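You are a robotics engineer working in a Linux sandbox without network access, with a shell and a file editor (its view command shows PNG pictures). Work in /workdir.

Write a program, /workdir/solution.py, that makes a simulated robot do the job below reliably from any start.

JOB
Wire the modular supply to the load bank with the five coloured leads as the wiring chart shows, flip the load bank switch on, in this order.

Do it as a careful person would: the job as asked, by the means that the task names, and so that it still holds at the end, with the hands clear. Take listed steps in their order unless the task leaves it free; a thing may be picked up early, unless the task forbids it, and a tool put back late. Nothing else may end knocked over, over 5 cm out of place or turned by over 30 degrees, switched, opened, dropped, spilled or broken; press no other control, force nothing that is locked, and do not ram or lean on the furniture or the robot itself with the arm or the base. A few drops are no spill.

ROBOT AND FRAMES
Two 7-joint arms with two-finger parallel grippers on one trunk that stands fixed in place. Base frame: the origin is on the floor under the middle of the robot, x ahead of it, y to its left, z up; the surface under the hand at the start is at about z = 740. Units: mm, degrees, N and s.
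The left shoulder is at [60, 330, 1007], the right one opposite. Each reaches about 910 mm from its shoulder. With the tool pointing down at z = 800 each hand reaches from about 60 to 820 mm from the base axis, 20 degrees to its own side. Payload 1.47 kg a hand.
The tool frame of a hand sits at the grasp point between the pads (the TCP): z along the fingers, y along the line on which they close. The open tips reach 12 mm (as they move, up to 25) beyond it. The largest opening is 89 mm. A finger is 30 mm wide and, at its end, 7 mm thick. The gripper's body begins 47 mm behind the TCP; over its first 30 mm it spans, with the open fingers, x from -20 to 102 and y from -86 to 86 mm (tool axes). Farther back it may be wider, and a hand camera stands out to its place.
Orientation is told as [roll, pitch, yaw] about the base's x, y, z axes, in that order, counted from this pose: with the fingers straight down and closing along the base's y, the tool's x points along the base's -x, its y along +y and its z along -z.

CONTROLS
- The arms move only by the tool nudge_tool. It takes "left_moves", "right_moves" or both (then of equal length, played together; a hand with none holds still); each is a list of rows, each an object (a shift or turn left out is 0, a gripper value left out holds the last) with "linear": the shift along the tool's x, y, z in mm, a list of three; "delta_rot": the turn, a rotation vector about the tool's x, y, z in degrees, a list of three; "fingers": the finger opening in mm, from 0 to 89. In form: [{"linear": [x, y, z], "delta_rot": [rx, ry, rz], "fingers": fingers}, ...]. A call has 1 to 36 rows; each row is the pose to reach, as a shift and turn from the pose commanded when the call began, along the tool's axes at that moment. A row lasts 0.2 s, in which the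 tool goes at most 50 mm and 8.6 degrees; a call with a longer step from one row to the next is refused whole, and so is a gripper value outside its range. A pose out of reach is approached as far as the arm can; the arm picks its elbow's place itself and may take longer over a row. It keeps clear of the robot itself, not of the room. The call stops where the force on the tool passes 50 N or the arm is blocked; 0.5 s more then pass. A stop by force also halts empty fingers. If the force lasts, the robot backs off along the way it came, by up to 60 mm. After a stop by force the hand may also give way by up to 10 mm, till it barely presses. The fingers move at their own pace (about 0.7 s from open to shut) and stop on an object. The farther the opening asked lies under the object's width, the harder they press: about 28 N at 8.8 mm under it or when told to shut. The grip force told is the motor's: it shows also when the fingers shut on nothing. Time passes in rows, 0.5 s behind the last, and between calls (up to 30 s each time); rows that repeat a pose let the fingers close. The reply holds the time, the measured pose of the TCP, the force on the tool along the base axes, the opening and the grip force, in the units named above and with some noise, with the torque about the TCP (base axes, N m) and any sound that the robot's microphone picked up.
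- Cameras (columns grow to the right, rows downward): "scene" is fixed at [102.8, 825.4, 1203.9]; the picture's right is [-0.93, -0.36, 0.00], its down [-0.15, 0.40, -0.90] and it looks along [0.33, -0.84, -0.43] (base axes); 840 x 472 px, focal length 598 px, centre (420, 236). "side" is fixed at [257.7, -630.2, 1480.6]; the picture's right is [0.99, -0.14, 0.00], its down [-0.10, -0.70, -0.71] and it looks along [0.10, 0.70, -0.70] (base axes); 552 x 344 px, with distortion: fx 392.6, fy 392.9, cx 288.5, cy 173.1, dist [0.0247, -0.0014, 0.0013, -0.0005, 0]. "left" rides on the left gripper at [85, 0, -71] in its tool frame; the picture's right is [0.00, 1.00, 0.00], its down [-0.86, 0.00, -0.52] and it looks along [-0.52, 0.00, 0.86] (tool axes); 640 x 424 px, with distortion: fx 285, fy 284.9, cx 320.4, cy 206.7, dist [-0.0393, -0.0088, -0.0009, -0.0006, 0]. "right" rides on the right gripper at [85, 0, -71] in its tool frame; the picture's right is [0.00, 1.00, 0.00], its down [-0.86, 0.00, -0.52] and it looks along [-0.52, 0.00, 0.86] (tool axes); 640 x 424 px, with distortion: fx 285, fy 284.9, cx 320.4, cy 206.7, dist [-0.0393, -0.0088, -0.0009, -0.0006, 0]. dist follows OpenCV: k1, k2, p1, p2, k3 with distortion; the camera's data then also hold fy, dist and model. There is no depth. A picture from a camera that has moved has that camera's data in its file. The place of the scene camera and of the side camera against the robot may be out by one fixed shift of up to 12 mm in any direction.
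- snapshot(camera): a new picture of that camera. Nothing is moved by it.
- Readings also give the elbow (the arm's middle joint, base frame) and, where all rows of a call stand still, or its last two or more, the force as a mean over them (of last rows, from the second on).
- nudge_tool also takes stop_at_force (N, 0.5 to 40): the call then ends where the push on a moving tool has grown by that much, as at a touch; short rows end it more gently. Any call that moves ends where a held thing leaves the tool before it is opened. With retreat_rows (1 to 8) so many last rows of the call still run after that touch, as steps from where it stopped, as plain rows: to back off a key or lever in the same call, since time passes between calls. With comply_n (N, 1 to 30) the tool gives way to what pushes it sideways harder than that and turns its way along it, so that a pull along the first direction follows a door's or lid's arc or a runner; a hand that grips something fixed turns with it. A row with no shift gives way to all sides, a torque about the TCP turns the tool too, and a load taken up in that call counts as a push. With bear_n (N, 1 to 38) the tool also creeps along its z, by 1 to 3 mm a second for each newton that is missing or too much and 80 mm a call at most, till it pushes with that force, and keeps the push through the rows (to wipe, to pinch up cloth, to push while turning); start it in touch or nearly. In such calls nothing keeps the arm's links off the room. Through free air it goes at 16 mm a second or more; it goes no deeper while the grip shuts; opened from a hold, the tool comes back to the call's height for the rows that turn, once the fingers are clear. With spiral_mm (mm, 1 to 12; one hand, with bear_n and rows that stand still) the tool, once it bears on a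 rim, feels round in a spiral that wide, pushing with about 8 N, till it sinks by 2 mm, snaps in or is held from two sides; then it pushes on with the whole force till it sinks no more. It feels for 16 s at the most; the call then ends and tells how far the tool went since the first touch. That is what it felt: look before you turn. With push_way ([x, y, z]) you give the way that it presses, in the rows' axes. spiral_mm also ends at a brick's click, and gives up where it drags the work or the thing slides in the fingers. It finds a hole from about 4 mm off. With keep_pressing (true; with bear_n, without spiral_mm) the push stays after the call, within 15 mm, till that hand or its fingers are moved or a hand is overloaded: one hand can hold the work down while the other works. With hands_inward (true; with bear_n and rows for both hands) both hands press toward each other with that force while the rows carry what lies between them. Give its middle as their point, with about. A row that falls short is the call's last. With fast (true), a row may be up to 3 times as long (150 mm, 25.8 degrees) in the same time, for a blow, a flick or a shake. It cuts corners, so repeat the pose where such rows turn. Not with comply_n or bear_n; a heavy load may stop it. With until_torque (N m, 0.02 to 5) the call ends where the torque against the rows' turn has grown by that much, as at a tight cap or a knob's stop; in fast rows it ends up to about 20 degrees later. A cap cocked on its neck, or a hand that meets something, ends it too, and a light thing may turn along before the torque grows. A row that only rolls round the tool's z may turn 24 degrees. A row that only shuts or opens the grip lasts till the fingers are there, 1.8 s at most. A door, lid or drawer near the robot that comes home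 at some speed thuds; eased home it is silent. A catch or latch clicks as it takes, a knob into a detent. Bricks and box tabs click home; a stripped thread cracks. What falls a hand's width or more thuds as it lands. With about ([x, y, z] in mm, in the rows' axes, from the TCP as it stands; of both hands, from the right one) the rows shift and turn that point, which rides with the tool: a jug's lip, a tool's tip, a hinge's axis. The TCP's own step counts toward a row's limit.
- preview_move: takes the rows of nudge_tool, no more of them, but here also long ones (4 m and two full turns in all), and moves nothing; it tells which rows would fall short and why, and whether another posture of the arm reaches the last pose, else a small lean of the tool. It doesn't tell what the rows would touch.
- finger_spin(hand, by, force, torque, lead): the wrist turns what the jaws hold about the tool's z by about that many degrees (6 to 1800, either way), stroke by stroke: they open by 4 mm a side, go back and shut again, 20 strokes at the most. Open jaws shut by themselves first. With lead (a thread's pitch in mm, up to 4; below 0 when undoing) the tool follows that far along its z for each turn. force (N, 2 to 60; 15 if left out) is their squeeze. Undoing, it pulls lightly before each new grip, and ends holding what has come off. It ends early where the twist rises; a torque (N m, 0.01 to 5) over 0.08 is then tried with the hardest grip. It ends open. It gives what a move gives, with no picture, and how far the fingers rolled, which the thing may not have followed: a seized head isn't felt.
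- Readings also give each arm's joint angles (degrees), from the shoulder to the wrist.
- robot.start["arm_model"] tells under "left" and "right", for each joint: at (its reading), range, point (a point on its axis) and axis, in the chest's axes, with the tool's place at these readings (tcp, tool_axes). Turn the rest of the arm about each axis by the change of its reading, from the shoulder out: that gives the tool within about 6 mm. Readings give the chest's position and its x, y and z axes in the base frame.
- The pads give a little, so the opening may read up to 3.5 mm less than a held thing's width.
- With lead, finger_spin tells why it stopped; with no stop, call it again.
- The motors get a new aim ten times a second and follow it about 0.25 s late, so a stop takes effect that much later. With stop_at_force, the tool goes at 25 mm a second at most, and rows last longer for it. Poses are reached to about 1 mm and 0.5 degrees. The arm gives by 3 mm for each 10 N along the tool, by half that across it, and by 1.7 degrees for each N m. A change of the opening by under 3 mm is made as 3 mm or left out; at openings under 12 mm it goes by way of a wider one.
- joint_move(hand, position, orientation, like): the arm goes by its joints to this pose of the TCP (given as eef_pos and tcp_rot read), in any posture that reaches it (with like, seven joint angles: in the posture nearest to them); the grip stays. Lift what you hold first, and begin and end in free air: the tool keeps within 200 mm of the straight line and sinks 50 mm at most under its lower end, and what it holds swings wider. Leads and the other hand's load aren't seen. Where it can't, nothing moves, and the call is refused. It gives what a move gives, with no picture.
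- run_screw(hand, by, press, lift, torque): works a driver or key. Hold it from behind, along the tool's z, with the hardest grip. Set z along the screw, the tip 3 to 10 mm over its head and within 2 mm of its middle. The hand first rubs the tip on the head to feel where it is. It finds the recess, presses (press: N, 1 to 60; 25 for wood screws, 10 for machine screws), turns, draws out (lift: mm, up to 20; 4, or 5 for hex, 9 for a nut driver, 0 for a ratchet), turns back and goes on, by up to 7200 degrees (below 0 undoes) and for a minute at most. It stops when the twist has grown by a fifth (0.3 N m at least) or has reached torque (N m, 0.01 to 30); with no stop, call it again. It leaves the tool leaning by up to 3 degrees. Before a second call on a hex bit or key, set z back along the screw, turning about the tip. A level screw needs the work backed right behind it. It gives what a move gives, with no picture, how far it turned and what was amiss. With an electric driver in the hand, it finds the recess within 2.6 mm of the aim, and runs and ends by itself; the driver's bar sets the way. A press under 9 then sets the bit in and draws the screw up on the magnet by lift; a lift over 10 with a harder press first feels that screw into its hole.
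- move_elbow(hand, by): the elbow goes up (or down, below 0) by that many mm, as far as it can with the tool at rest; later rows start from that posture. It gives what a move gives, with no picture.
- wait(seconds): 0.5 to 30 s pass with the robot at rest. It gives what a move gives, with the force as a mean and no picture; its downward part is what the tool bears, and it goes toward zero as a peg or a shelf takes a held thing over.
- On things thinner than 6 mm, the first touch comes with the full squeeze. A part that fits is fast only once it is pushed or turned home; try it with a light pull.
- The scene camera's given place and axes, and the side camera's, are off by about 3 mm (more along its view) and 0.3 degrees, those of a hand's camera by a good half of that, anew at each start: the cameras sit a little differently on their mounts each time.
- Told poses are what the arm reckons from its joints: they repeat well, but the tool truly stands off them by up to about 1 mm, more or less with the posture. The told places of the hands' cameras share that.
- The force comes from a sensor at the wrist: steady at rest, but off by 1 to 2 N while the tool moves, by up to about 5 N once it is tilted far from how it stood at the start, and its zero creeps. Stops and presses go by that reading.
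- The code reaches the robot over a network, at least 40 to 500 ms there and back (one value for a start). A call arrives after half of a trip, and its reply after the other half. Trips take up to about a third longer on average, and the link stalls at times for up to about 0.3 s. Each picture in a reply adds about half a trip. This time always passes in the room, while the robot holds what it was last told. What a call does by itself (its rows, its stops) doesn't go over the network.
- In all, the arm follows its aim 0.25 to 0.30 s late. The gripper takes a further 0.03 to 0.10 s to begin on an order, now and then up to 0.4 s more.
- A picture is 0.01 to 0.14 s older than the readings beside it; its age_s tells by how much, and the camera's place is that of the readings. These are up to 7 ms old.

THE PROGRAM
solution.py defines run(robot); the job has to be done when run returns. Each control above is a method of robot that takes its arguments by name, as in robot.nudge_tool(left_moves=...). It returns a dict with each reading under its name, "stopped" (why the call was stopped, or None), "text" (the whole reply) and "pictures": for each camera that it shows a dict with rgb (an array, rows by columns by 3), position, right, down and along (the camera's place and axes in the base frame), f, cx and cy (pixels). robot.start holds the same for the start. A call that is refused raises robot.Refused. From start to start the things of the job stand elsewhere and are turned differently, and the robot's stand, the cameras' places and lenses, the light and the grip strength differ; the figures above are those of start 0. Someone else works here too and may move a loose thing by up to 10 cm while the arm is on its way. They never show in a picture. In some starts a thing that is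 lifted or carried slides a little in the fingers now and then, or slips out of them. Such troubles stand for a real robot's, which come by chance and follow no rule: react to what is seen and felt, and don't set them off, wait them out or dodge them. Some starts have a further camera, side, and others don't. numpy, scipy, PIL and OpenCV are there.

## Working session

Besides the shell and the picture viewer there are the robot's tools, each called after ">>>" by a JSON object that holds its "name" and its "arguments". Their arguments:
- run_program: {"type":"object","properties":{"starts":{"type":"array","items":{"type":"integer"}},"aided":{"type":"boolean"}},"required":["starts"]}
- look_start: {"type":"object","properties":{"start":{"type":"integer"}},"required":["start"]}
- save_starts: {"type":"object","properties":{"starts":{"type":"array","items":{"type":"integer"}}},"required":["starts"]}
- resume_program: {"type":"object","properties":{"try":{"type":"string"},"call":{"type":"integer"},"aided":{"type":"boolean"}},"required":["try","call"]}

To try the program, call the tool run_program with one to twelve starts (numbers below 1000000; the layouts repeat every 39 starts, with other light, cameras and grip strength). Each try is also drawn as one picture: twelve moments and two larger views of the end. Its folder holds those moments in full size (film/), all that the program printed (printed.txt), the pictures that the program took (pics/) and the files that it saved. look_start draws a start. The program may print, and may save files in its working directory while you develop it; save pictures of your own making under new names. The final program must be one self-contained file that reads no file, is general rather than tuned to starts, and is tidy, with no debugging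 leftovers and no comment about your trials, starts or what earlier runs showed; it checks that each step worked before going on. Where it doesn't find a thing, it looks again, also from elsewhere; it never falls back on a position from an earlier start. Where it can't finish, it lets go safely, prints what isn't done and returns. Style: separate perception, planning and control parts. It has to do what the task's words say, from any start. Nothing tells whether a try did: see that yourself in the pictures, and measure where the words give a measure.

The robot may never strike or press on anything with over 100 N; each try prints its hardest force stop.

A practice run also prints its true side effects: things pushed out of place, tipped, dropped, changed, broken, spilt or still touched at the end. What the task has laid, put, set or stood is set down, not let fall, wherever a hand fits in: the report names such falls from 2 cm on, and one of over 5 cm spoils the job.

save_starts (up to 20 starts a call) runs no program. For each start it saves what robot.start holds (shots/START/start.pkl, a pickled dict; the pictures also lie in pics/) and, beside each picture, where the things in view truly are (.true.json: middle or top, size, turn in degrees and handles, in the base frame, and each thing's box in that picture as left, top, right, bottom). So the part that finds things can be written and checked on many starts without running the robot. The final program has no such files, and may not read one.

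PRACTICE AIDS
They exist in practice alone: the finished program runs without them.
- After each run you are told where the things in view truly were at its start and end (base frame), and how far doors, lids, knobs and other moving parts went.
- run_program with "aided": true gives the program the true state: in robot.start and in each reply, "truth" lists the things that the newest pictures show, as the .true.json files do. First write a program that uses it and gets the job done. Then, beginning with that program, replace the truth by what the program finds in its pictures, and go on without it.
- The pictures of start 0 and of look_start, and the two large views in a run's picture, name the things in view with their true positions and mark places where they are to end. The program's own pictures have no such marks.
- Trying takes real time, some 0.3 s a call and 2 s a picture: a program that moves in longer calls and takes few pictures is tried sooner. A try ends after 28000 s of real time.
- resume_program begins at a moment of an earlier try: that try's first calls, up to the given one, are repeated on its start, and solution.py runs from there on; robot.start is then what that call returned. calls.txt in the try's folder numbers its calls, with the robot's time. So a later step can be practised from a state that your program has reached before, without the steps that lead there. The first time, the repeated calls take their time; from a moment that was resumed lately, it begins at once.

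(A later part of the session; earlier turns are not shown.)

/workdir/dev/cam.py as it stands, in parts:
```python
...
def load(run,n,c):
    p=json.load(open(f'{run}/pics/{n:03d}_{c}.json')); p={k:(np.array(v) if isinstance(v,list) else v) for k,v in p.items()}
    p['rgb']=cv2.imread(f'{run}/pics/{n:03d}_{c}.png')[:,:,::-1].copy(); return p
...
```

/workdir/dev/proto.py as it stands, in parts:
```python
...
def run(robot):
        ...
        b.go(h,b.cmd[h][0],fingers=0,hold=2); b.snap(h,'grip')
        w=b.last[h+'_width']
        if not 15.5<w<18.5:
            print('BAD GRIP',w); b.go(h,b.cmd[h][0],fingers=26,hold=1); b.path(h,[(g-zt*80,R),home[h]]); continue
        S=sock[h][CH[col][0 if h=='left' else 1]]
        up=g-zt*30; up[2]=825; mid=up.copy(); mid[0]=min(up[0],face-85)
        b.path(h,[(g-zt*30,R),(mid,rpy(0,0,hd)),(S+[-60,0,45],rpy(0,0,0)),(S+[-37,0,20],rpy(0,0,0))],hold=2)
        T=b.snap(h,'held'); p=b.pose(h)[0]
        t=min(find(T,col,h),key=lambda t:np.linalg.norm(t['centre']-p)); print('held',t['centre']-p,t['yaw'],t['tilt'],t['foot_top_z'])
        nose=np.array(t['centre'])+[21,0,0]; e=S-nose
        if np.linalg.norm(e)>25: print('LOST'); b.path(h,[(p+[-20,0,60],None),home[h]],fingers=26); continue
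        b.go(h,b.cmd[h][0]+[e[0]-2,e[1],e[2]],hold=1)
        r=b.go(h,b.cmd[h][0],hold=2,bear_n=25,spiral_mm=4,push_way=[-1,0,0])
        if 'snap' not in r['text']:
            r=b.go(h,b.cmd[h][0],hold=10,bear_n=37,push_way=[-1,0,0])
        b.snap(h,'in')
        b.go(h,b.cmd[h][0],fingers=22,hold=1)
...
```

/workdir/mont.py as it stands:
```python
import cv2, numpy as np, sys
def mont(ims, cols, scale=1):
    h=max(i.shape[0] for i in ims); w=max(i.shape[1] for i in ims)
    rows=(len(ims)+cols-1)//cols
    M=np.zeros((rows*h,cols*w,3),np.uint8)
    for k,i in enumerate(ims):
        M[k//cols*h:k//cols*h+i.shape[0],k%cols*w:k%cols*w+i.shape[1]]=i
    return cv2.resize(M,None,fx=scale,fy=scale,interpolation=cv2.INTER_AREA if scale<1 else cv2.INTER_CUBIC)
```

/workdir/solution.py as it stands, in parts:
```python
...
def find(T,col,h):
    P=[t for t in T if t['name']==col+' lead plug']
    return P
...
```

View /workdir/v/a.png

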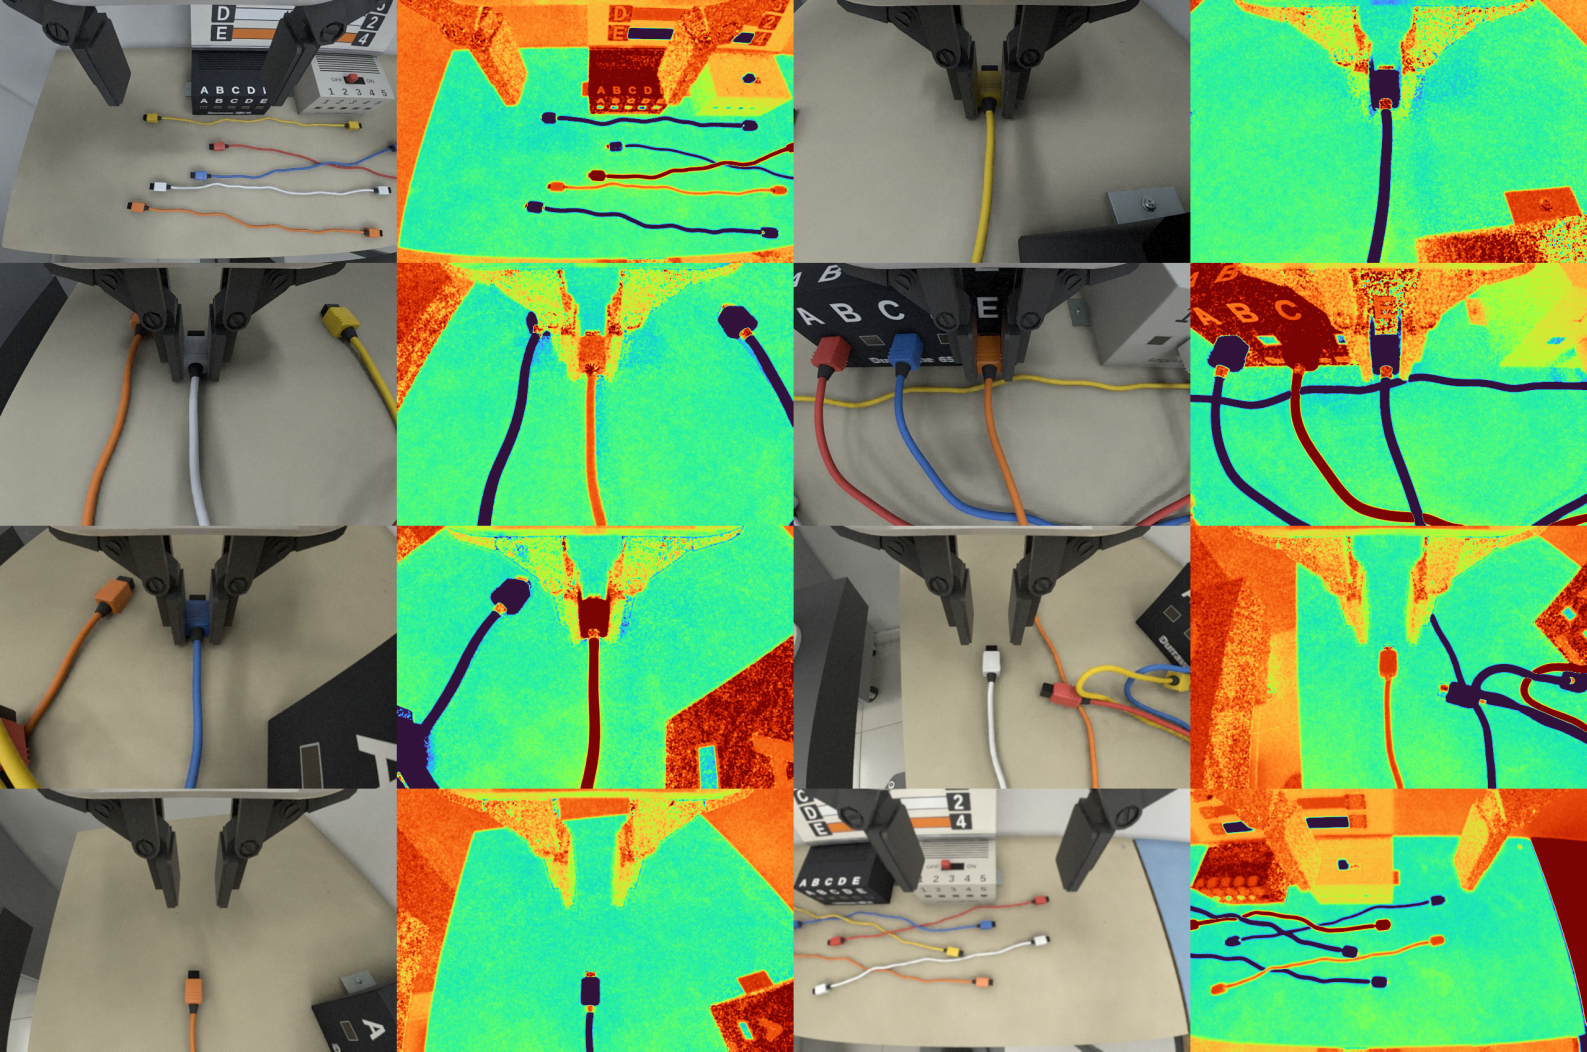

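```bash
cd /workdir && cat > src/a_head.py <<'E'
"""Wire the modular supply to the load bank as the chart shows, then switch the bank on.

Parts: equipment and geometry, perception, planning, control, and the job itself.
Units are mm, degrees and N. Once the two boxes are found, everything is told in the bench
frame: its origin is on the table, midway between the boxes in the plane of their front faces,
with x into the boxes, y to the left and z up. A pose is [x, y, z, lean, pitch, yaw].
The left hand serves the supply and the right hand the load bank.
"""
import itertools
from dataclasses import dataclass, field

import cv2
import numpy as np
from scipy import ndimage, optimize, sparse
from scipy.spatial import cKDTree
from scipy.spatial.transform import Rotation

# ======================================================================================
# Equipment and geometry
# ======================================================================================

HANDS = ("left", "right")
SIDE = {"left": 1, "right": -1}
COLOURS = ("red", "orange", "yellow", "blue", "white")
TABLE_HEIGHT = 740.0

# Blocks are given by their lowest and highest corner.
BOXES = {"left": ((0, 40, 0), (150, 210, 86)), "right": ((0, -210, 0), (150, -40, 86))}
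KNOB_TRACK = ((33, -145, 86), (47, -105, 101))
CHART = ((98, -215, 86), (215, 215, 330))
CHART_FOOT, CHART_TILT = np.array([107.0, 0.0, 100.0]), 22.5
CHART_ROWS, CHART_TILE_Y = (157.5, 123.8, 90.2, 56.5, 23.0), 147.5
SOCKETS = {hand: np.array([(0.0, 125 * SIDE[hand] + 60 - 30 * k, 40.0) for k in range(5)])
           for hand in HANDS}
SOCKET_HALF_SIZE = {"left": (7.4, 5.6), "right": (6.2, 4.3)}
KNOB_OFF, KNOB_ON = np.array([40.0, -113.0, 93.0]), np.array([40.0, -137.0, 93.0])

# A plug is told by the centre of its coloured body; its black nose points along its own x.
BODY_HALF, NOSE_TIP, BOOT_END = np.array([12.0, 8.4, 7.0]), 21.0, -21.0
PLUG_WIDTH, CORD_RADIUS, CORD_LENGTH = 17.0, 2.6, 425.0

# The fingertips' outline in the tool frame, fully open: the edges that the camera sees.
FINGER_EDGES = np.array([[(-16.4, 45.5, -11.2), (-16.4, 45.5, 9.8)],
                         [(-12.4, 45.5, 12.8), (8.6, 45.5, 12.8)],
                         [(13.6, 47.5, 12.7), (13.6, 51.0, 12.7)],
                         [(13.6, 53.3, 10.8), (13.6, 53.3, 5.8)]])
OPEN, TIP_REACH = 89.0, 25.0


def pose(position, yaw=0.0, pitch=0.0, lean=0.0):
    return np.array([*position, lean, pitch, yaw], float)


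def moved(start, shift):
    return start + np.array([*shift, 0, 0, 0], float)


def turn(yaw, pitch=0.0, roll=0.0):
    return Rotation.from_euler("xyz", [roll, pitch, yaw], degrees=True).as_matrix()


def tool_axes(tool):
    return turn(tool[5], tool[4], tool[3]) * [-1, 1, -1]


def direction(heading):
    return np.array([np.cos(np.radians(heading)), np.sin(np.radians(heading)), 0.0])


def heading_of(vector):
    return np.degrees(np.arctan2(vector[1], vector[0]))


def wrapped(angle, around=0.0):
    return (angle - around + 180) % 360 - 180 + around


def grid(xs, ys, zs):
    return np.stack(np.meshgrid(xs, ys, zs, indexing="ij"), -1).reshape(-1, 3).astype(float)


def corners(block):
    return grid(*zip(*block))


def distance_to_blocks(points, blocks):
    gaps = [np.maximum(np.subtract(low, points), np.subtract(points, high)) for low, high in blocks]
    return np.min([np.linalg.norm(np.maximum(gap, 0), axis=-1) + np.minimum(gap.max(-1), 0)
                   for gap in gaps], 0)


def finger_blocks(opening):
    """Both fingers with their links, as blocks in the tool frame."""
    inner = opening / 2
    tip = TIP_REACH - 13 * max(0.0, (opening - 30) / 59) ** 2
    blocks = [((-15, inner, tip - 42), (15, inner + 7, tip)),
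              ((-8, inner, tip - 42), (8, inner + 13, tip - 8))]
    for rise, reach in ((24, 20), (34, 27), (44, 37), (54, 53 - 0.12 * opening)):
        blocks.append(((-11, inner + 4, -65), (11, inner + reach, tip - rise)))
    return blocks + [((lo[0], -hi[1], lo[2]), (hi[0], -lo[1], hi[2])) for lo, hi in blocks]


def hand_blocks(opening):
    """Fingers, palm, camera and wrist housing, as blocks in the tool frame."""
    return finger_blocks(opening) + [((-26, -52, -60), (26, 52, -45)),
                                     ((-38, -52, -130), (38, 52, -60)),
                                     ((38, -22, -110), (112, 22, -58)),
                                     ((-60, -30, -130), (-38, 30, -78))]


def climb(score, start, steps, halvings=4):
    """Pattern search for the highest score; a step of 0 keeps that parameter fixed."""
    best, steps = np.array(start, float), np.array(steps, float)
    top = score(best)
    for _ in range(halvings):
        for _ in range(8):
            before = top
            for axis in np.flatnonzero(steps):
                for sign in (1, -1):
                    trial = best.copy()
                    trial[axis] += sign * steps[axis]
                    value = score(trial)
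                    if value > top:
                        best, top = trial, value
                        break
            if top == before:
                break
        steps /= 2
    return best, top


@dataclass
class Plug:
    centre: np.ndarray
    heading: float
    pitch: float = 0.0
    score: float = 0.0

    def at(self, along):
        """The point on the plug's axis that far from its centre toward the nose."""
        return self.centre + along * turn(self.heading, self.pitch)[:, 0]


@dataclass
class Lead:
    """What a look over the table shows of one lead; the cord runs from end 0 to end 1."""
    cord: np.ndarray
    plugs: list
    under: set = field(default_factory=set)

E
cat > src/b_perception.py <<'E'

# ======================================================================================
# Perception
# ======================================================================================

# Pixel labels; those of the leads' colours are their indices in COLOURS.
RED, ORANGE, YELLOW, BLUE, WHITE, TABLE, DARK, GREY, HIDDEN = range(9)
HUES = {RED: (-17, 40), ORANGE: (-62, -17), YELLOW: (-110, -62), BLUE: (100, 160)}


class Picture:
    """A hand camera's picture, with the camera's and the tool's place."""

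    def __init__(self, shot, position, axes, tool, opening, table_chroma=None):
        self.lens, self.position, self.axes, self.tool = shot, position, axes, tool
        self.rgb = cv2.GaussianBlur(shot["rgb"].astype(np.float32), (0, 0), 0.7)
        self.grey = self.rgb.mean(2)
        logs = np.log(self.rgb + 4)
        self.chroma = logs[..., [0, 2]] - logs[..., [1]]
        self.hidden = self.outline([self.from_tool(corners(block))
                                    for block in finger_blocks(opening)], margin=2)
        self.hidden[-22:] = True
        self.table_chroma = self._table_chroma() if table_chroma is None else table_chroma
        self.labels = self._labels()

    def from_tool(self, points):
        return self.tool[:3] + points @ tool_axes(self.tool).T

    def project(self, points):
        local = (points - self.position) @ self.axes.T
        depth = np.maximum(local[..., 2], 1.0)
        x, y = local[..., 0] / depth, local[..., 1] / depth
        k1, k2, p1, p2, k3 = self.lens["dist"]
        r2 = np.minimum(x * x + y * y, 2.5)
        gain = 1 + r2 * (k1 + r2 * (k2 + r2 * k3))
        near = r2 < 2.5
        u = x * gain + near * (2 * p1 * x * y + p2 * (r2 + 2 * x * x))
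        v = y * gain + near * (2 * p2 * x * y + p1 * (r2 + 2 * y * y))
        return np.stack([u * self.lens["f"] + self.lens["cx"],
                         v * self.lens["fy"] + self.lens["cy"]], -1)

    def sample(self, image, points):
        u, v = np.moveaxis(self.project(points), -1, 0)
        return ndimage.map_coordinates(image, [v, u], order=1, mode="nearest")

    def labels_at(self, points, labels=None):
        u, v = np.moveaxis(np.rint(self.project(points)).astype(int), -1, 0)
        height, width = self.labels.shape
        found = (self.labels if labels is None else labels)[v.clip(0, height - 1), u.clip(0, width - 1)]
        return np.where((u >= 0) & (u < width) & (v >= 0) & (v < height), found, HIDDEN)

    def outline(self, solids, margin=0):
        """Mask of the pixels that these convex solids cover."""
        mask = np.zeros(self.grey.shape, np.uint8)
        for solid in solids:
            pixels = np.rint(self.project(solid).clip(-9999, 9999)).astype(np.int32)
            cv2.fillConvexPoly(mask, cv2.convexHull(pixels), 1)
        return cv2.dilate(mask, np.ones((2 * margin + 1,) * 2, np.uint8)) > 0

    def _table_chroma(self):
        """The commonest warm, pale colour: the camera's cast is measured against it."""
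        warmth = -self.chroma[..., 1]
        pale = ~self.hidden & (self.grey > 50) & (warmth < 0.5) & (abs(self.chroma[..., 0]) < 0.3)
        warm = pale & (warmth >= np.percentile(warmth[pale], 60))
        return np.median(self.chroma[warm], 0)

    def _labels(self):
        u, v = np.moveaxis(self.chroma - self.table_chroma, -1, 0)
        strength, hue = np.hypot(u, v), np.degrees(np.arctan2(v, u))
        coolness = 0.92 * v - 0.4 * u
        plain = ((strength < 0.05) & ~self.hidden).astype(np.float32)
        usual = np.median(self.grey[plain > 0]) if plain.any() else 120.0
        spread = lambda image: cv2.blur(cv2.blur(image, (31, 31)), (31, 31))
        light = self.grey / ((spread(self.grey * plain) + 0.02 * usual) / (spread(plain) + 0.02))

        labels = np.where(coolness > 0.055, GREY, TABLE).astype(np.uint8)
        labels[(coolness > 0.095) & (light > 0.55)] = WHITE
        labels[light < 0.5] = DARK
        vivid = (strength > 0.3) & (strength * (self.rgb.max(2) + 4) > 20)
        for label, (low, high) in HUES.items():
            labels[vivid & (hue >= low) & (hue < high)] = label
        near_blue = ndimage.binary_dilation(labels == BLUE, iterations=3)
        labels[(labels == WHITE) & near_blue & (light < 1.15)] = GREY
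        labels[self.hidden] = HIDDEN
        return labels


def camera_offset(pictures):
    """How far the camera truly sits from its told place, in tool axes, judged by the fingers.

    The pictures are taken with the fingers fully open, each before another background.
    """
    picture = pictures[0]
    brightest = np.max([other.grey for other in pictures], 0)
    counts = (10, 8, 4, 4)
    half = np.concatenate([np.linspace(*edge, n) for edge, n in zip(FINGER_EDGES, counts)])
    half_way = np.repeat(FINGER_EDGES[:, 1] - FINGER_EDGES[:, 0], counts, 0)
    points, ways = (np.concatenate([a, a * [1, -1, 1]]) for a in (half, half_way))
    middles = np.sign(points) * [0, 48, 0]
    seen = lambda at, offset: picture.project(picture.from_tool(at - offset))

    offset = np.zeros(3)
    for reach in (14, 4, 2.5):
        pixels = seen(points, offset)
        normals = (seen(points + 0.01 * ways, offset) - pixels)[:, ::-1] * [-1, 1]
        normals *= np.sign(((pixels - seen(middles, offset)) * normals).sum(1))[:, None]
        normals /= np.linalg.norm(normals, axis=1, keepdims=True)
        steps = np.arange(-reach, reach, 0.1)
        probes = pixels[:, None] + steps[:, None] * normals[:, None]
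        slopes = np.gradient(ndimage.map_coordinates(brightest, probes.T[::-1]).T, 0.1, axis=1)
        edges, weights = steps[slopes.argmax(1)], np.clip(slopes.max(1) / 15, 0, 1)
        misfit = lambda trial: weights * (((seen(points, trial) - pixels) * normals).sum(1) - edges)
        offset = optimize.least_squares(misfit, offset, loss="cauchy", f_scale=0.4).x
    return offset


def find_boxes(pictures):
    """The bench frame as [x, y, yaw] in the base frame, or None if the boxes aren't seen."""
    ys = np.linspace(46, 204, 6)
    box = np.concatenate([grid([28, 55], ys, [86]), grid([0], ys, [22, 53, 80])])
    around = np.concatenate([grid([-8, -30], np.linspace(-200, 200, 11), [0]),
                             grid([0], [-225, -25, 0, 25, 225], [0])])
    parts = ((box, {DARK: 1}), (box * [1, -1, 1], {GREY: 1, WHITE: 1}),
             (around, {TABLE: 1, RED: 0, ORANGE: 0, YELLOW: 0, BLUE: 0}))

    def scores(origins, yaw):
        total = 0
        for points, worth in parts:
            table = np.array([worth.get(label, -1) for label in range(HIDDEN)] + [0])
            placed = origins[:, None] + points @ turn(yaw).T
            total = total + np.mean([table[p.labels_at(placed)].mean(1) for p in pictures], 0)
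        return total / len(parts)

    origins = grid(np.arange(380, 720, 12), np.arange(-220, 300, 12), [TABLE_HEIGHT])
    yaws = np.arange(-20, 21, 5)
    coarse = np.array([scores(origins, yaw) for yaw in yaws])
    row, column = np.unravel_index(coarse.argmax(), coarse.shape)
    best, score = climb(lambda v: scores(np.array([[*v[:2], TABLE_HEIGHT]]), v[2])[0],
                        [*origins[column, :2], yaws[row]], [6, 6, 2], halvings=2)
    return best if score > 0.45 else None


def socket_shift(pictures, hand):
    """How far that box's row of sockets lies from its expected place, or None if not seen."""
    def rings(grow):
        y, z = np.add(SOCKET_HALF_SIZE[hand], grow)
        ring = np.concatenate([grid([0], np.linspace(-y, y, 7), [-z, z]),
                               grid([0], [-y, y], np.linspace(-z, z, 5))])
        return (SOCKETS[hand][:, None] + ring).reshape(-1, 3)

    inner, outer = rings(0), rings(2)
    images = [np.log(picture.grey + 10) for picture in pictures]

    def contrast(shifts):
        shifts = np.reshape(shifts, (-1, 1, 3))
        return SIDE[hand] * np.mean([(p.sample(image, inner + shifts) - p.sample(image, outer + shifts)).mean(1)
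                                     for p, image in zip(pictures, images)], 0)

    trials = grid(np.arange(-14, 15, 2), np.arange(-14, 15, 2), np.arange(-6, 7, 2))
    rough = trials[contrast(trials).argmax()]
    fit = optimize.minimize(lambda shift: -contrast(shift)[0], rough, method="Nelder-Mead",
                            options={"initial_simplex": rough + np.vstack([np.zeros(3), np.eye(3)]),
                                     "xatol": 0.02, "fatol": 1.0})
    return fit.x if -fit.fun > 0.12 else None


def read_glyph(picture, centre, up, half_height, light_ink):
    """The character printed round that point, centred and scaled, as a unit vector."""
    steps = np.linspace(-half_height, half_height, 48)
    points = centre - steps[:, None, None] * up - steps[None, :, None] * np.array([0, 1.0, 0])
    ink = picture.sample(picture.grey, points) * (1 if light_ink else -1)
    low, high = np.percentile(ink, [30, 97])
    ink = np.clip((ink - low) / max(high - low, 1), 0, 1).astype(np.float32)
    blobs, _ = ndimage.label(ink > 0.45)
    rows, columns = np.nonzero(blobs == 1 + np.bincount(blobs[10:-10, 10:-10].ravel(), minlength=2)[1:].argmax())
    if len(rows) == 0:
        return np.zeros(256)
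    size = int(np.ptp(rows)) + 3
    middle = ((columns.min() + columns.max()) / 2, (rows.min() + rows.max()) / 2)
    glyph = cv2.resize(cv2.getRectSubPix(ink, (size, size), middle), (16, 16), interpolation=cv2.INTER_AREA)
    glyph = cv2.GaussianBlur(glyph, (0, 0), 0.7).ravel()
    glyph -= glyph.mean()
    return glyph / max(np.linalg.norm(glyph), 1e-6)


def read_chart(chart, faces, sockets):
    """For each colour, the index of its socket on either box; None if the chart is unclear.

    The characters on the chart are matched with those printed over the sockets.
    """
    up = turn(0, CHART_TILT)[:, 2]
    rows = CHART_FOOT + np.outer(CHART_ROWS, up)
    tiles = (rows[:, None] + [(0, CHART_TILE_Y, 0), (0, -CHART_TILE_Y, 0)]).reshape(-1, 1, 3)
    rim = grid([0], [-18, -15, 15, 18], [-12, 0, 12]) @ turn(0, CHART_TILT).T
    gaps = grid([0], [-15, 0, 15], [-16.8, 16.8]) @ turn(0, CHART_TILT).T
    gaps = np.concatenate([gaps, grid([0], [-23.5, 23.5], [-12, 12]) @ turn(0, CHART_TILT).T])
    fit = lambda shift: (chart.sample(chart.grey, tiles + gaps + shift).mean()
                         - chart.sample(chart.grey, tiles + rim + shift).mean())
    trials = grid([0], np.arange(-16, 17, 2), np.arange(-12, 13, 2)) @ turn(0, CHART_TILT).T
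    rows = rows + climb(fit, max(trials, key=fit), [2, 1, 1], halvings=2)[0]

    places = {}
    for hand in HANDS:
        on_chart = [read_glyph(chart, row + [0, SIDE[hand] * CHART_TILE_Y, 0], up, 13.5, True) for row in rows]
        on_box = [read_glyph(faces[hand], socket + [0, 0, 27], np.array([0, 0, 1.0]), 12, hand == "left")
                  for socket in sockets[hand]]
        likeness = np.array(on_chart) @ np.array(on_box).T
        _, places[hand] = optimize.linear_sum_assignment(-likeness)
        if likeness[range(5), places[hand]].min() < 0.55:
            return None

    bar = grid([0], np.r_[-110:-60:5, 65:115:5], [-3, 0, 3]) @ turn(0, CHART_TILT).T
    shares = np.array([np.bincount(chart.labels_at(row + bar), minlength=9)[:5] / len(bar) for row in rows])
    _, colours = optimize.linear_sum_assignment(-shares)
    if np.sort(shares[range(5), colours])[1] < 0.5:
        return None
    return {COLOURS[colour]: {hand: int(places[hand][row]) for hand in HANDS}
            for row, colour in enumerate(colours)}


def _round_part(back, front, back_radius, front_radius):
    angles = np.arange(8) * np.pi / 4
    return np.array([(x, radius * np.cos(a), radius * np.sin(a))
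                     for x, radius in ((back, back_radius), (front, front_radius)) for a in angles])


class PlugMatcher:
    """Scores how well a plug of one colour, in some pose near a point, explains the pictures."""

    # Stub of cord, boot, body and nose, from back to front.
    PARTS = (_round_part(BOOT_END - 10, BOOT_END, CORD_RADIUS, CORD_RADIUS),
             _round_part(BOOT_END, -BODY_HALF[0], 3.2, 5.0),
             corners((-BODY_HALF, BODY_HALF)),
             corners(((BODY_HALF[0], -6.2, -4.4), (NOSE_TIP, 6.2, 4.4))))
    POINTS = np.concatenate(PARTS)
    STARTS = np.cumsum([len(part) for part in PARTS])[:-1]
    SPANS = np.array([(part[:, 0].min(), part[:, 0].max()) for part in PARTS])
    SIZE, REACH = 160, 52.0

    def __init__(self, pictures, colour, near, parts=(0, 1, 2, 3)):
        self.parts = parts
        self.views = [self._view(picture, COLOURS.index(colour), near) for picture in pictures]

    def _view(self, picture, label, near):
        """An enlarged cut-out, as evidence for the lead's colour and for black."""
        labels = picture.labels
        unknown = ((labels <= WHITE) & (labels != label)) | (labels == HIDDEN)
        coloured = np.where(labels == label, 1.0, unknown - 1.0)
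        black = np.where(labels == DARK, 1.0, unknown - 1.0)
        black[picture.outline([corners(BOXES["left"])], 1) & (labels == DARK)] = 0
        on_bank = picture.outline([corners(BOXES["right"])], 1)
        if label == WHITE:
            coloured[on_bank & ((labels == WHITE) | (labels == GREY))] = 0
        middle, beside = picture.project(np.array([near, near + picture.axes[0]]))
        zoom = self.SIZE / (2 * self.REACH * np.linalg.norm(beside - middle))
        shift = self.SIZE / 2 - zoom * middle
        cut = lambda image: cv2.warpAffine(image.astype(np.float32), np.c_[zoom * np.eye(2), shift],
                                           (self.SIZE, self.SIZE))
        return picture, zoom, shift, cut(coloured), cut(black)

    def score(self, values):
        """About 1 for a plug in full view at [x, y, z, heading, pitch], and below 0 for none."""
        axes = turn(values[3], values[4])
        points = values[:3] + self.POINTS @ axes.T
        total = 0.0
        for picture, zoom, shift, coloured, black in self.views:
            pixels = np.split(np.rint(16 * (zoom * picture.project(points) + shift)).astype(np.int32), self.STARTS)
            eye = (picture.position - values[:3]) @ axes[:, 0]
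            remoteness = np.maximum(self.SPANS[:, 0] - eye, eye - self.SPANS[:, 1])
            canvas = np.zeros((self.SIZE, self.SIZE), np.uint8)
            for part in sorted(self.parts, key=lambda k: -remoteness[k]):
                cv2.fillConvexPoly(canvas, cv2.convexHull(pixels[part]), 1 + part % 2, shift=4)
            total += coloured[canvas == 1].sum() + 1.5 * black[canvas == 2].sum()
        return total / len(self.views) / (800 * (self.SIZE / (2 * self.REACH)) ** 2)

    def refine(self, plug, steps):
        values, score = climb(self.score, [*plug.centre, plug.heading, plug.pitch], steps)
        return Plug(values[:3], values[3], values[4], score)

    def search(self, near):
        """The best plug lying level round that point, whichever way it heads."""
        headings = sorted(range(0, 360, 20), key=lambda h: -self.score(np.array([*near, h, 0])))
        rough = [climb(self.score, [*near, heading, 0], [4, 4, 0, 12, 0], halvings=2)
                 for heading in (headings[0], headings[0] + 180, headings[2])]
        values, _ = max(rough, key=lambda fit: fit[1])
        return self.refine(Plug(values[:3], values[3]), [1.5, 1.5, 0, 4, 0])


class TableMap:
    """The pixel labels of some pictures, laid out on the table."""

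    CELL = 2.0

    def __init__(self, pictures, low=(-520, -660), high=(100, 660)):
        self.pictures, self.low = pictures, np.array(low, float)
        xs, ys = (np.arange(a, b, self.CELL) for a, b in zip(low, high))
        points = grid(xs, ys, [4]).reshape(len(xs), len(ys), 3)
        self.labels = np.full(points.shape[:2], HIDDEN, np.uint8)
        nearest = np.full(points.shape[:2], np.inf)
        for picture in pictures:
            fixtures = picture.outline([corners(block) for block in (*BOXES.values(), CHART)], 2)
            labels = picture.labels_at(points, np.where(fixtures, HIDDEN, picture.labels))
            distance = np.linalg.norm(points - picture.position, axis=-1)
            better = (labels != HIDDEN) & (distance < nearest)
            self.labels[better], nearest[better] = labels[better], distance[better]
        self.top = self._table_top()

    def _table_top(self):
        bare = ndimage.binary_opening(self.labels == TABLE, iterations=4)
        top = np.zeros(bare.shape, np.uint8)
        blobs, _ = ndimage.label(ndimage.binary_dilation(bare, iterations=8))
        cells = np.argwhere(bare & (blobs == 1 + np.bincount(blobs.ravel(), minlength=2)[1:].argmax()))
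        if len(cells):
            cv2.fillConvexPoly(top, cv2.convexHull(cells[:, ::-1].astype(np.int32)), 1)
        return top > 0

    def places(self, cells):
        return self.low + self.CELL * np.asarray(cells)

    def read(self, image, places):
        cells = np.rint((np.asarray(places)[..., :2] - self.low) / self.CELL).astype(int)
        return image[tuple(np.moveaxis(cells.clip(0, np.array(image.shape) - 1), -1, 0))]

    def mask(self, colour):
        """The cells of that lead, without specks."""
        mask = (self.labels == COLOURS.index(colour)) & self.top
        blobs, _ = ndimage.label(mask, np.ones((3, 3)))
        return mask & (np.bincount(blobs.ravel())[blobs] >= 10)

    def loose_plugs(self, colour):
        """Plugs of that colour that lie on the table, the clearest first."""
        density = ndimage.gaussian_filter(self.mask(colour).astype(float), 5 / self.CELL)
        peaks = np.argwhere((density == ndimage.maximum_filter(density, 11)) & (density > 0.42))
        plugs = []
        for cell in sorted(peaks, key=lambda cell: -density[tuple(cell)])[:6]:
            near = np.array([*self.places(cell), BODY_HALF[2]])
            seeing = [p for p in self.pictures if p.labels_at(near) != HIDDEN]
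            if seeing:
                picture = min(seeing, key=lambda p: np.linalg.norm(p.position - near))
                plugs.append(PlugMatcher([picture], colour, near).search(near))
        distinct = []
        for plug in sorted(plugs, key=lambda plug: -plug.score):
            if plug.score > PLUG_SEEN and all(np.linalg.norm(plug.centre - other.centre) > 25 for other in distinct):
                distinct.append(plug)
        return distinct

    def trace(self, colour, start=None, end=None):
        """The cord as points on the table; an end that isn't given is the farthest one seen."""
        mask = self.mask(colour)
        regions, _ = ndimage.label(ndimage.distance_transform_edt(~mask) < 32 / self.CELL)
        if not mask.any():
            return None
        region = regions == np.bincount(regions[mask]).argmax()
        cells, own = np.argwhere(region), mask[region]
        costs = np.where(self.labels == TABLE, 20.0, 5.0)
        costs[mask] = 1 + 1 / ndimage.distance_transform_edt(mask)[mask]
        tree = cKDTree(self.places(cells))
        pairs = tree.query_pairs(1.5 * self.CELL, output_type="ndarray")
        lengths = np.linalg.norm(cells[pairs[:, 0]] - cells[pairs[:, 1]], axis=1)
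        graph = sparse.csr_matrix((lengths * costs[region][pairs].mean(1), pairs.T), (len(cells),) * 2)

        def walk(source):
            distance, previous = sparse.csgraph.dijkstra(graph, False, source, return_predecessors=True)
            return np.where(own, distance, -1).argmax(), previous

        first = walk(own.argmax())[0] if start is None else tree.query(start[:2])[1]
        farthest, previous = walk(first)
        path = [farthest if end is None else tree.query(end[:2])[1]]
        while path[-1] != first:
            path.append(previous[path[-1]])
        cord = ndimage.gaussian_filter1d(self.places(cells[path[::-1]]), 2.5, axis=0, mode="nearest")
        return resampled(cord, 4.0)

    def lead(self, colour, seated):
        """That lead, or None; seated lists the sockets that already hold a plug of it."""
        plugs = [plug for plug in self.loose_plugs(colour)
                 if not any(np.linalg.norm((plug.centre - socket)[:2]) < 50 for socket in seated)]
        plugs = (plugs[:2 - len(seated)] + [None, None])[:2]
        ends = [plug.at(BOOT_END) for plug in plugs if plug] + [socket - [35, 0, 0] for socket in seated]
        cord = self.trace(colour, *ends)
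        if cord is None:
            return None
        if seated and not plugs[0]:
            cord = cord[::-1]
        crossing = np.bincount(self.read(self.labels, resampled(cord, 1.0)), minlength=9)
        for plug in filter(None, plugs):
            axis = np.array([plug.at(along) for along in np.arange(BOOT_END, NOSE_TIP)])
            crossing += np.bincount(self.read(self.labels, axis), minlength=9)
        return Lead(cord, plugs, {other for k, other in enumerate(COLOURS) if other != colour and crossing[k] >= 3})


PLUG_SEEN = 0.4


def resampled(line, spacing):
    lengths = np.r_[0, np.cumsum(np.linalg.norm(np.diff(line, axis=0), axis=1))]
    marks = np.arange(0, lengths[-1] + spacing, spacing)
    return np.stack([np.interp(marks, lengths, column) for column in line.T], 1)

E
cat > build.py <<'E'
import sys,glob
parts=sorted(glob.glob('src/[a-e]_*.py'))
s=''.join(open(p).read() for p in parts).rstrip()+'\n'
open('dev/sol.py','w').write(s)
for extra in sys.argv[1:]:
    if extra!='final': s+='\n\n'+open(extra).read()
if len(sys.argv)>1: open('solution.py','w').write(s)
E
python3 build.py; cat > dev/off.py <<'E'
import sys; sys.path.insert(0,'dev'); sys.path.insert(0,'.')
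import pickle, json, time
from sol import *
from mont import mont
np.set_printoptions(precision=1,suppress=True,linewidth=200)
PAL=np.array([(0,0,255),(0,128,255),(0,230,230),(255,60,0),(255,255,255),(90,130,130),(0,0,0),(160,160,160),(120,0,120)],np.uint8)
def truth0(s): return json.load(open(f'shots/{s%39}/pics/000_scene.true.json'))['things']
def origin(s):
    for c in('scene','left','right'):
        for t in json.load(open(f'shots/{s%39}/pics/000_{c}.true.json'))['things']:
            if 'switch' in t['name']: sw=t['centre']; return np.array([sw[0]-40,sw[1]+113,740.])
def mkpic(p,tool,w,O=np.zeros(3),off=np.zeros(3),tc=None):
    tool=moved(np.array(tool,float),-O)
    return Picture(p,np.array(p['position'])-O+tool_axes(tool)@off,np.array([p['right'],p['down'],p['along']]),tool,w,tc)
def startpics(s,O=np.zeros(3),cal=False):
    S=pickle.load(open(f'shots/{s}/start.pkl','rb')); out=[]
    for c in HANDS:
        a=(S['pictures'][c],[*S[c+'_eef_pos'],*S[c+'_tcp_rot']],S[c+'_width'],O)
        p=mkpic(*a)
        if cal: p=mkpic(*a,camera_offset([p]))
        out.append(p)
    return out
def drawmap(m,leads={},k=1.5):
    im=cv2.resize(np.where(m.top[...,None],PAL[m.labels],PAL[m.labels]//2),None,fx=k,fy=k,interpolation=cv2.INTER_NEAREST)
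    px=lambda q:tuple(np.rint(((np.array(q[:2])-m.low)/m.CELL+.5)*k).astype(int)[::-1].tolist())
    for c,l in leads.items():
        if l is None: continue
        cv2.polylines(im,[np.array([px(q) for q in l.cord])],False,(0,200,0),1)
        for p in l.plugs:
            if p: cv2.arrowedLine(im,px(p.at(-21)),px(p.at(35)),(255,0,255),1,tipLength=.3)
    return im[::-1,::-1].copy()
E
cat > t1.py <<'E'
import sys; sys.path.insert(0,'dev')
from off import *
ims=[]; err=[]
for s in range(40):
    O=origin(s); t0=time.time()
    P=startpics(s); f=find_boxes(P); t1=time.time()
    P=startpics(s,O,True); m=TableMap(P); L={c:m.lead(c,[]) for c in COLOURS}; t2=time.time()
    T=[t for c in('scene','left','right') for t in json.load(open(f'shots/{s}/pics/000_{c}.true.json'))['things']]
    msg=''
    for c,l in L.items():
        for p in l.plugs:
            if p is None: msg+=f' {c}:none'; continue
            t=min([t for t in T if t['name']==c+' lead plug'],key=lambda t:np.linalg.norm(t['centre']-O-p.centre))
            e=p.centre+O-t['centre']; a=wrapped(p.heading-t['yaw']-90); err.append([*e,a,p.score])
            if np.linalg.norm(e[:2])>5 or abs(a)>12: msg+=f' {c}:{e}/{a:.0f}/{p.score:.2f}'
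    print(s,None if f is None else f-[*O[:2],0],f'{t1-t0:.1f} {t2-t1:.1f}',{c[0]:''.join(x[0] for x in l.under) for c,l in L.items() if l.under},msg)
    im=drawmap(m,L,1); cv2.putText(im,str(s),(5,30),0,1,(0,255,0),2); ims.append(im)
err=np.array(err); np.set_printoptions(precision=2); print(np.percentile(err,[1,10,50,90,99],axis=0))
pickle.dump(ims,open('v/ims.pkl','wb'))
cv2.imwrite('v/a.png',mont([ims[k] for k in(0,5,7,9,13,20,23,24,25,27,28,33)],3,.8))
E
python3 t1.py
```

```text
0 [0. 1. 0.] 0.2 1.1 {'r': 'b'}  orange:none
1 [1. 3. 0.] 0.2 1.1 {} 
2 [-2.  0.  0.] 0.2 1.1 {'o': 'wr', 'b': 'wr'}  orange:none white:[-204.8 -238.     0. ]/0/1.01 white:[-198.2  -40.     0. ]/4/0.84
3 [ 2. -1.  0.] 0.2 1.1 {'o': 'wr', 'b': 'wy'}  white:[-161. -277.    0.]/-98/1.04 white:[-163.  -302.2    0. ]/-101/1.03
4 [ 0. -1.  0.] 0.2 1.0 {'o': 'r', 'w': 'o'} 
5 [-1. -2.  0.] 0.2 1.0 {}  white:[-170. -280.    0.]/-97/1.06 white:[-162.  -310.4    0. ]/14/1.02
6 [-4. -2. -2.] 0.2 1.0 {} 
7 [ 0.  0. -2.] 0.2 1.0 {'r': 'oy', 'w': 'r'} 
8 [1. 0. 0.] 0.2 1.0 {}  white:[-119.8 -409.6    0. ]/19/1.03 white:[-120. -323.    0.]/-123/0.82
9 [1. 4. 0.] 0.2 1.0 {'r': 'o', 'o': 'w', 'y': 'o', 'b': 'y'} 
10 [ 0. -4.  0.] 0.2 1.1 {'y': 'or', 'b': 'wry', 'w': 'ob'} 
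11 [0. 1. 0.] 0.2 1.0 {'b': 'w', 'w': 'b'} 
12 [2. 2. 0.] 0.2 1.0 {}  red:none yellow:none
13 [0. 1. 0.] 0.2 1.1 {'r': 'oy', 'o': 'y', 'b': 'r', 'w': 'b'} 
14 [-3.  1.  1.] 0.2 1.0 {} 
15 [ 0. -2.  0.] 0.2 0.9 {'r': 'w', 'y': 'w'}  orange:none
16 [3. 2. 0.] 0.2 1.0 {'b': 'r'}  orange:none
17 [ 2.  1. -1.] 0.2 1.1 {'r': 'oy'}  white:[-157. -370.    0.]/10/0.98 white:[-157. -342.    0.]/-94/0.97
18 [ 0. -2.  0.] 0.2 1.0 {'y': 'b', 'b': 'r'} 
19 [-2.  0.  0.] 0.2 1.0 {'r': 'o', 'y': 'or', 'b': 'w'}  white:[-132. -350.   -1.]/-104/1.04 white:[-133.4 -376.    -1. ]/10/1.03
20 [ 3. -2.  0.] 0.2 1.0 {'b': 'or', 'w': 'ob'} 
21 [3. 1. 0.] 0.2 1.0 {'y': 'b', 'b': 'wr'} 
22 [0. 1. 0.] 0.2 1.0 {'r': 'oy', 'o': 'w', 'y': 'or', 'b': 'w', 'w': 'b'} 
23 [6. 1. 0.] 0.2 1.0 {'y': 'w', 'b': 'wy'} 
24 [ 0. -2.  0.] 0.2 1.0 {'y': 'b', 'b': 'y'} 
25 [ 2. -1.  0.] 0.2 1.0 {'r': 'oy', 'b': 'w'}  white:[-179. -229.    0.]/-101/1.07 white:[-172.8 -257.     0. ]/11/1.03
26 [ 2. -1.  2.] 0.2 1.0 {'b': 'wy'}  blue:[-241.4 -256.     0. ]/141/0.51 white:[ -88.  -188.2    0. ]/-90/1.03 white:[ -74.8 -217.     0. ]/24/1.00
27 [2. 1. 0.] 0.2 1.0 {'o': 'w', 'b': 'w'}  red:none white:[-124.  -430.1   -5. ]/-59/1.07 white:[-120.5 -458.    -5. ]/51/1.03
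28 [-3. -5.  0.] 0.2 1.0 {'w': 'y'} 
29 [2. 1. 0.] 0.2 1.0 {'o': 'r'} 
30 [1. 0. 0.] 0.2 1.0 {'b': 'wr'} 
31 [ 0. -2. -1.] 0.2 0.9 {'b': 'or'} 
32 [0. 1. 0.] 0.2 1.0 {'y': 'or', 'b': 'ry'} 
33 [ 3. -2.  0.] 0.2 1.0 {'r': 'w', 'y': 'w'} 
34 [ 3. -2.  0.] 0.2 1.0 {'r': 'y', 'b': 'y'} 
35 [ 0. -2.  0.] 0.2 1.0 {}  orange:none orange:none
36 [0. 0. 0.] 0.2 0.9 {'r': 'oy', 'b': 'r'} 
37 [ 3. -4.  0.] 0.2 1.0 {'r': 'oy'} 
38 [-3. -2.  0.] 0.2 1.0 {'y': 'w'} 
39 [0. 1. 0.] 0.2 1.0 {'r': 'b'}  orange:none
[[-173.49 -370.66   -3.11  -98.78    0.48]
 [  -2.64   -2.      0.     -2.      0.57]
 [  -0.81   -0.44    0.      0.      0.73]
 [   0.94    1.      0.      2.      0.88]
 [   2.57    2.05    0.     14.55    1.04]]
```

View /workdir/v/a.png

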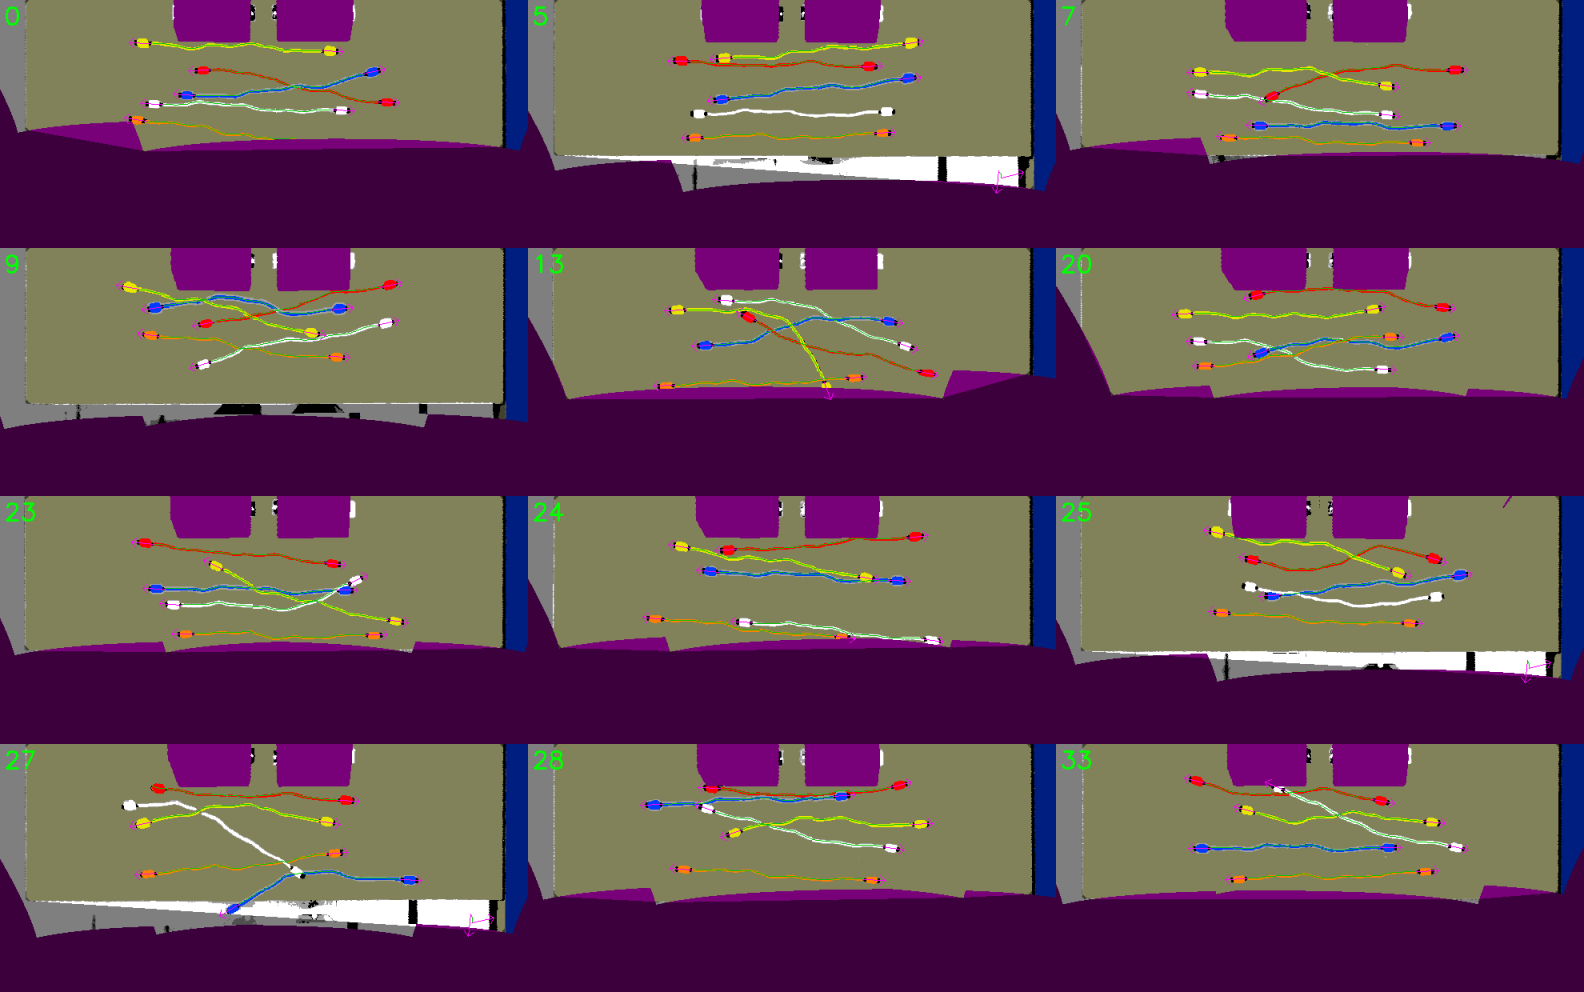

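```bash
cd /workdir && cat > t1.py <<'E'
import sys; sys.path.insert(0,'dev')
from off import *
ims=[]
for s,c in((12,'red'),(12,'yellow'),(27,'red'),(26,'blue'),(27,'blue'),(33,'white'),(23,'blue')):
    O=origin(s); P=startpics(s,O,True)
    for k,h in enumerate(HANDS):
        T=[t for t in json.load(open(f'shots/{s}/pics/000_{h}.true.json'))['things'] if t['name']==c+' lead plug']
        t=max(T,key=lambda t:SIDE[h]*t['centre'][1]); X=t['centre']-O; p=P[k]
        M=PlugMatcher([p],c,X); f=M.search(X)
        print(s,c,h,X,t['yaw']+90,t['tilt'],t['foot_top_z'],f.centre-X,f.heading,round(f.score,2))
        u,v=p.project(X); cut=lambda im:cv2.resize(cv2.getRectSubPix(im,(50,40),(round(u),round(v))),None,fx=5,fy=5,interpolation=cv2.INTER_NEAREST)[::-1,::-1]
        ims+=[cut(p.lens['rgb'][:,:,::-1].copy()),cut(PAL[p.labels])]
cv2.imwrite('v/a.png',mont(ims,4,1))
E
python3 t1.py
```

```text
12 red left [-71. 143.   7.] 94.0 90 [740.0, 754.0] [-2.6 -0.8  0. ] 93.5 0.39
12 red right [ -36. -322.    7.] -86.0 90 [740.0, 754.0] [-0.9 -1.2  0. ] 276.0 0.5
12 yellow left [-119.  179.    7.] 91.0 90 [740.0, 754.0] [-1.8 -0.8  0. ] 92.0 0.36
12 yellow right [-107. -287.    7.] -89.0 90 [740.0, 754.0] [-0.5 -0.6  0. ] 272.0 0.49
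27 red left [-13. 260.   7.] 86.0 90 [740.0, 754.0] [-1.1  0.8  0. ] 85.0 0.35
27 red right [ -45. -205.    7.] 266.0 90 [740.0, 754.0] [ 1.4 -0.4  0. ] 269.0 0.56
26 blue left [-75. 338.   7.] 88.0 90 [740.0, 754.0] [-4.3  2.   0. ] 86.0 0.63
26 blue right [ -87. -128.    7.] 270.0 90 [740.0, 754.0] [ 1.1 -3.5  0. ] 272.0 0.5
27 blue left [-313.   75.  -18.] 120.0 61 [705.0, 739.0] [-2.   2.4  0. ] 121.0 0.61
27 blue right [-243. -362.    7.] 266.0 90 [740.0, 754.0] [0.9 0.4 0. ] 266.0 0.88
33 white left [-14. 102.   9.] 67.0 88 [740.0, 759.0] [ 2.2 -3.5  0. ] 64.5 0.79
33 white right [-161. -339.    7.] 257.0 90 [740.0, 754.0] [ 0.9 -0.6  0. ] 257.0 0.91
23 blue left [-137.  265.    7.] 90.0 90 [740.0, 754.0] [2.9 0.9 0. ] 90.0 0.68
23 blue right [-138. -202.    7.] -90.0 90 [740.0, 754.0] [ 0.  -0.8  0. ] 270.0 0.67
```

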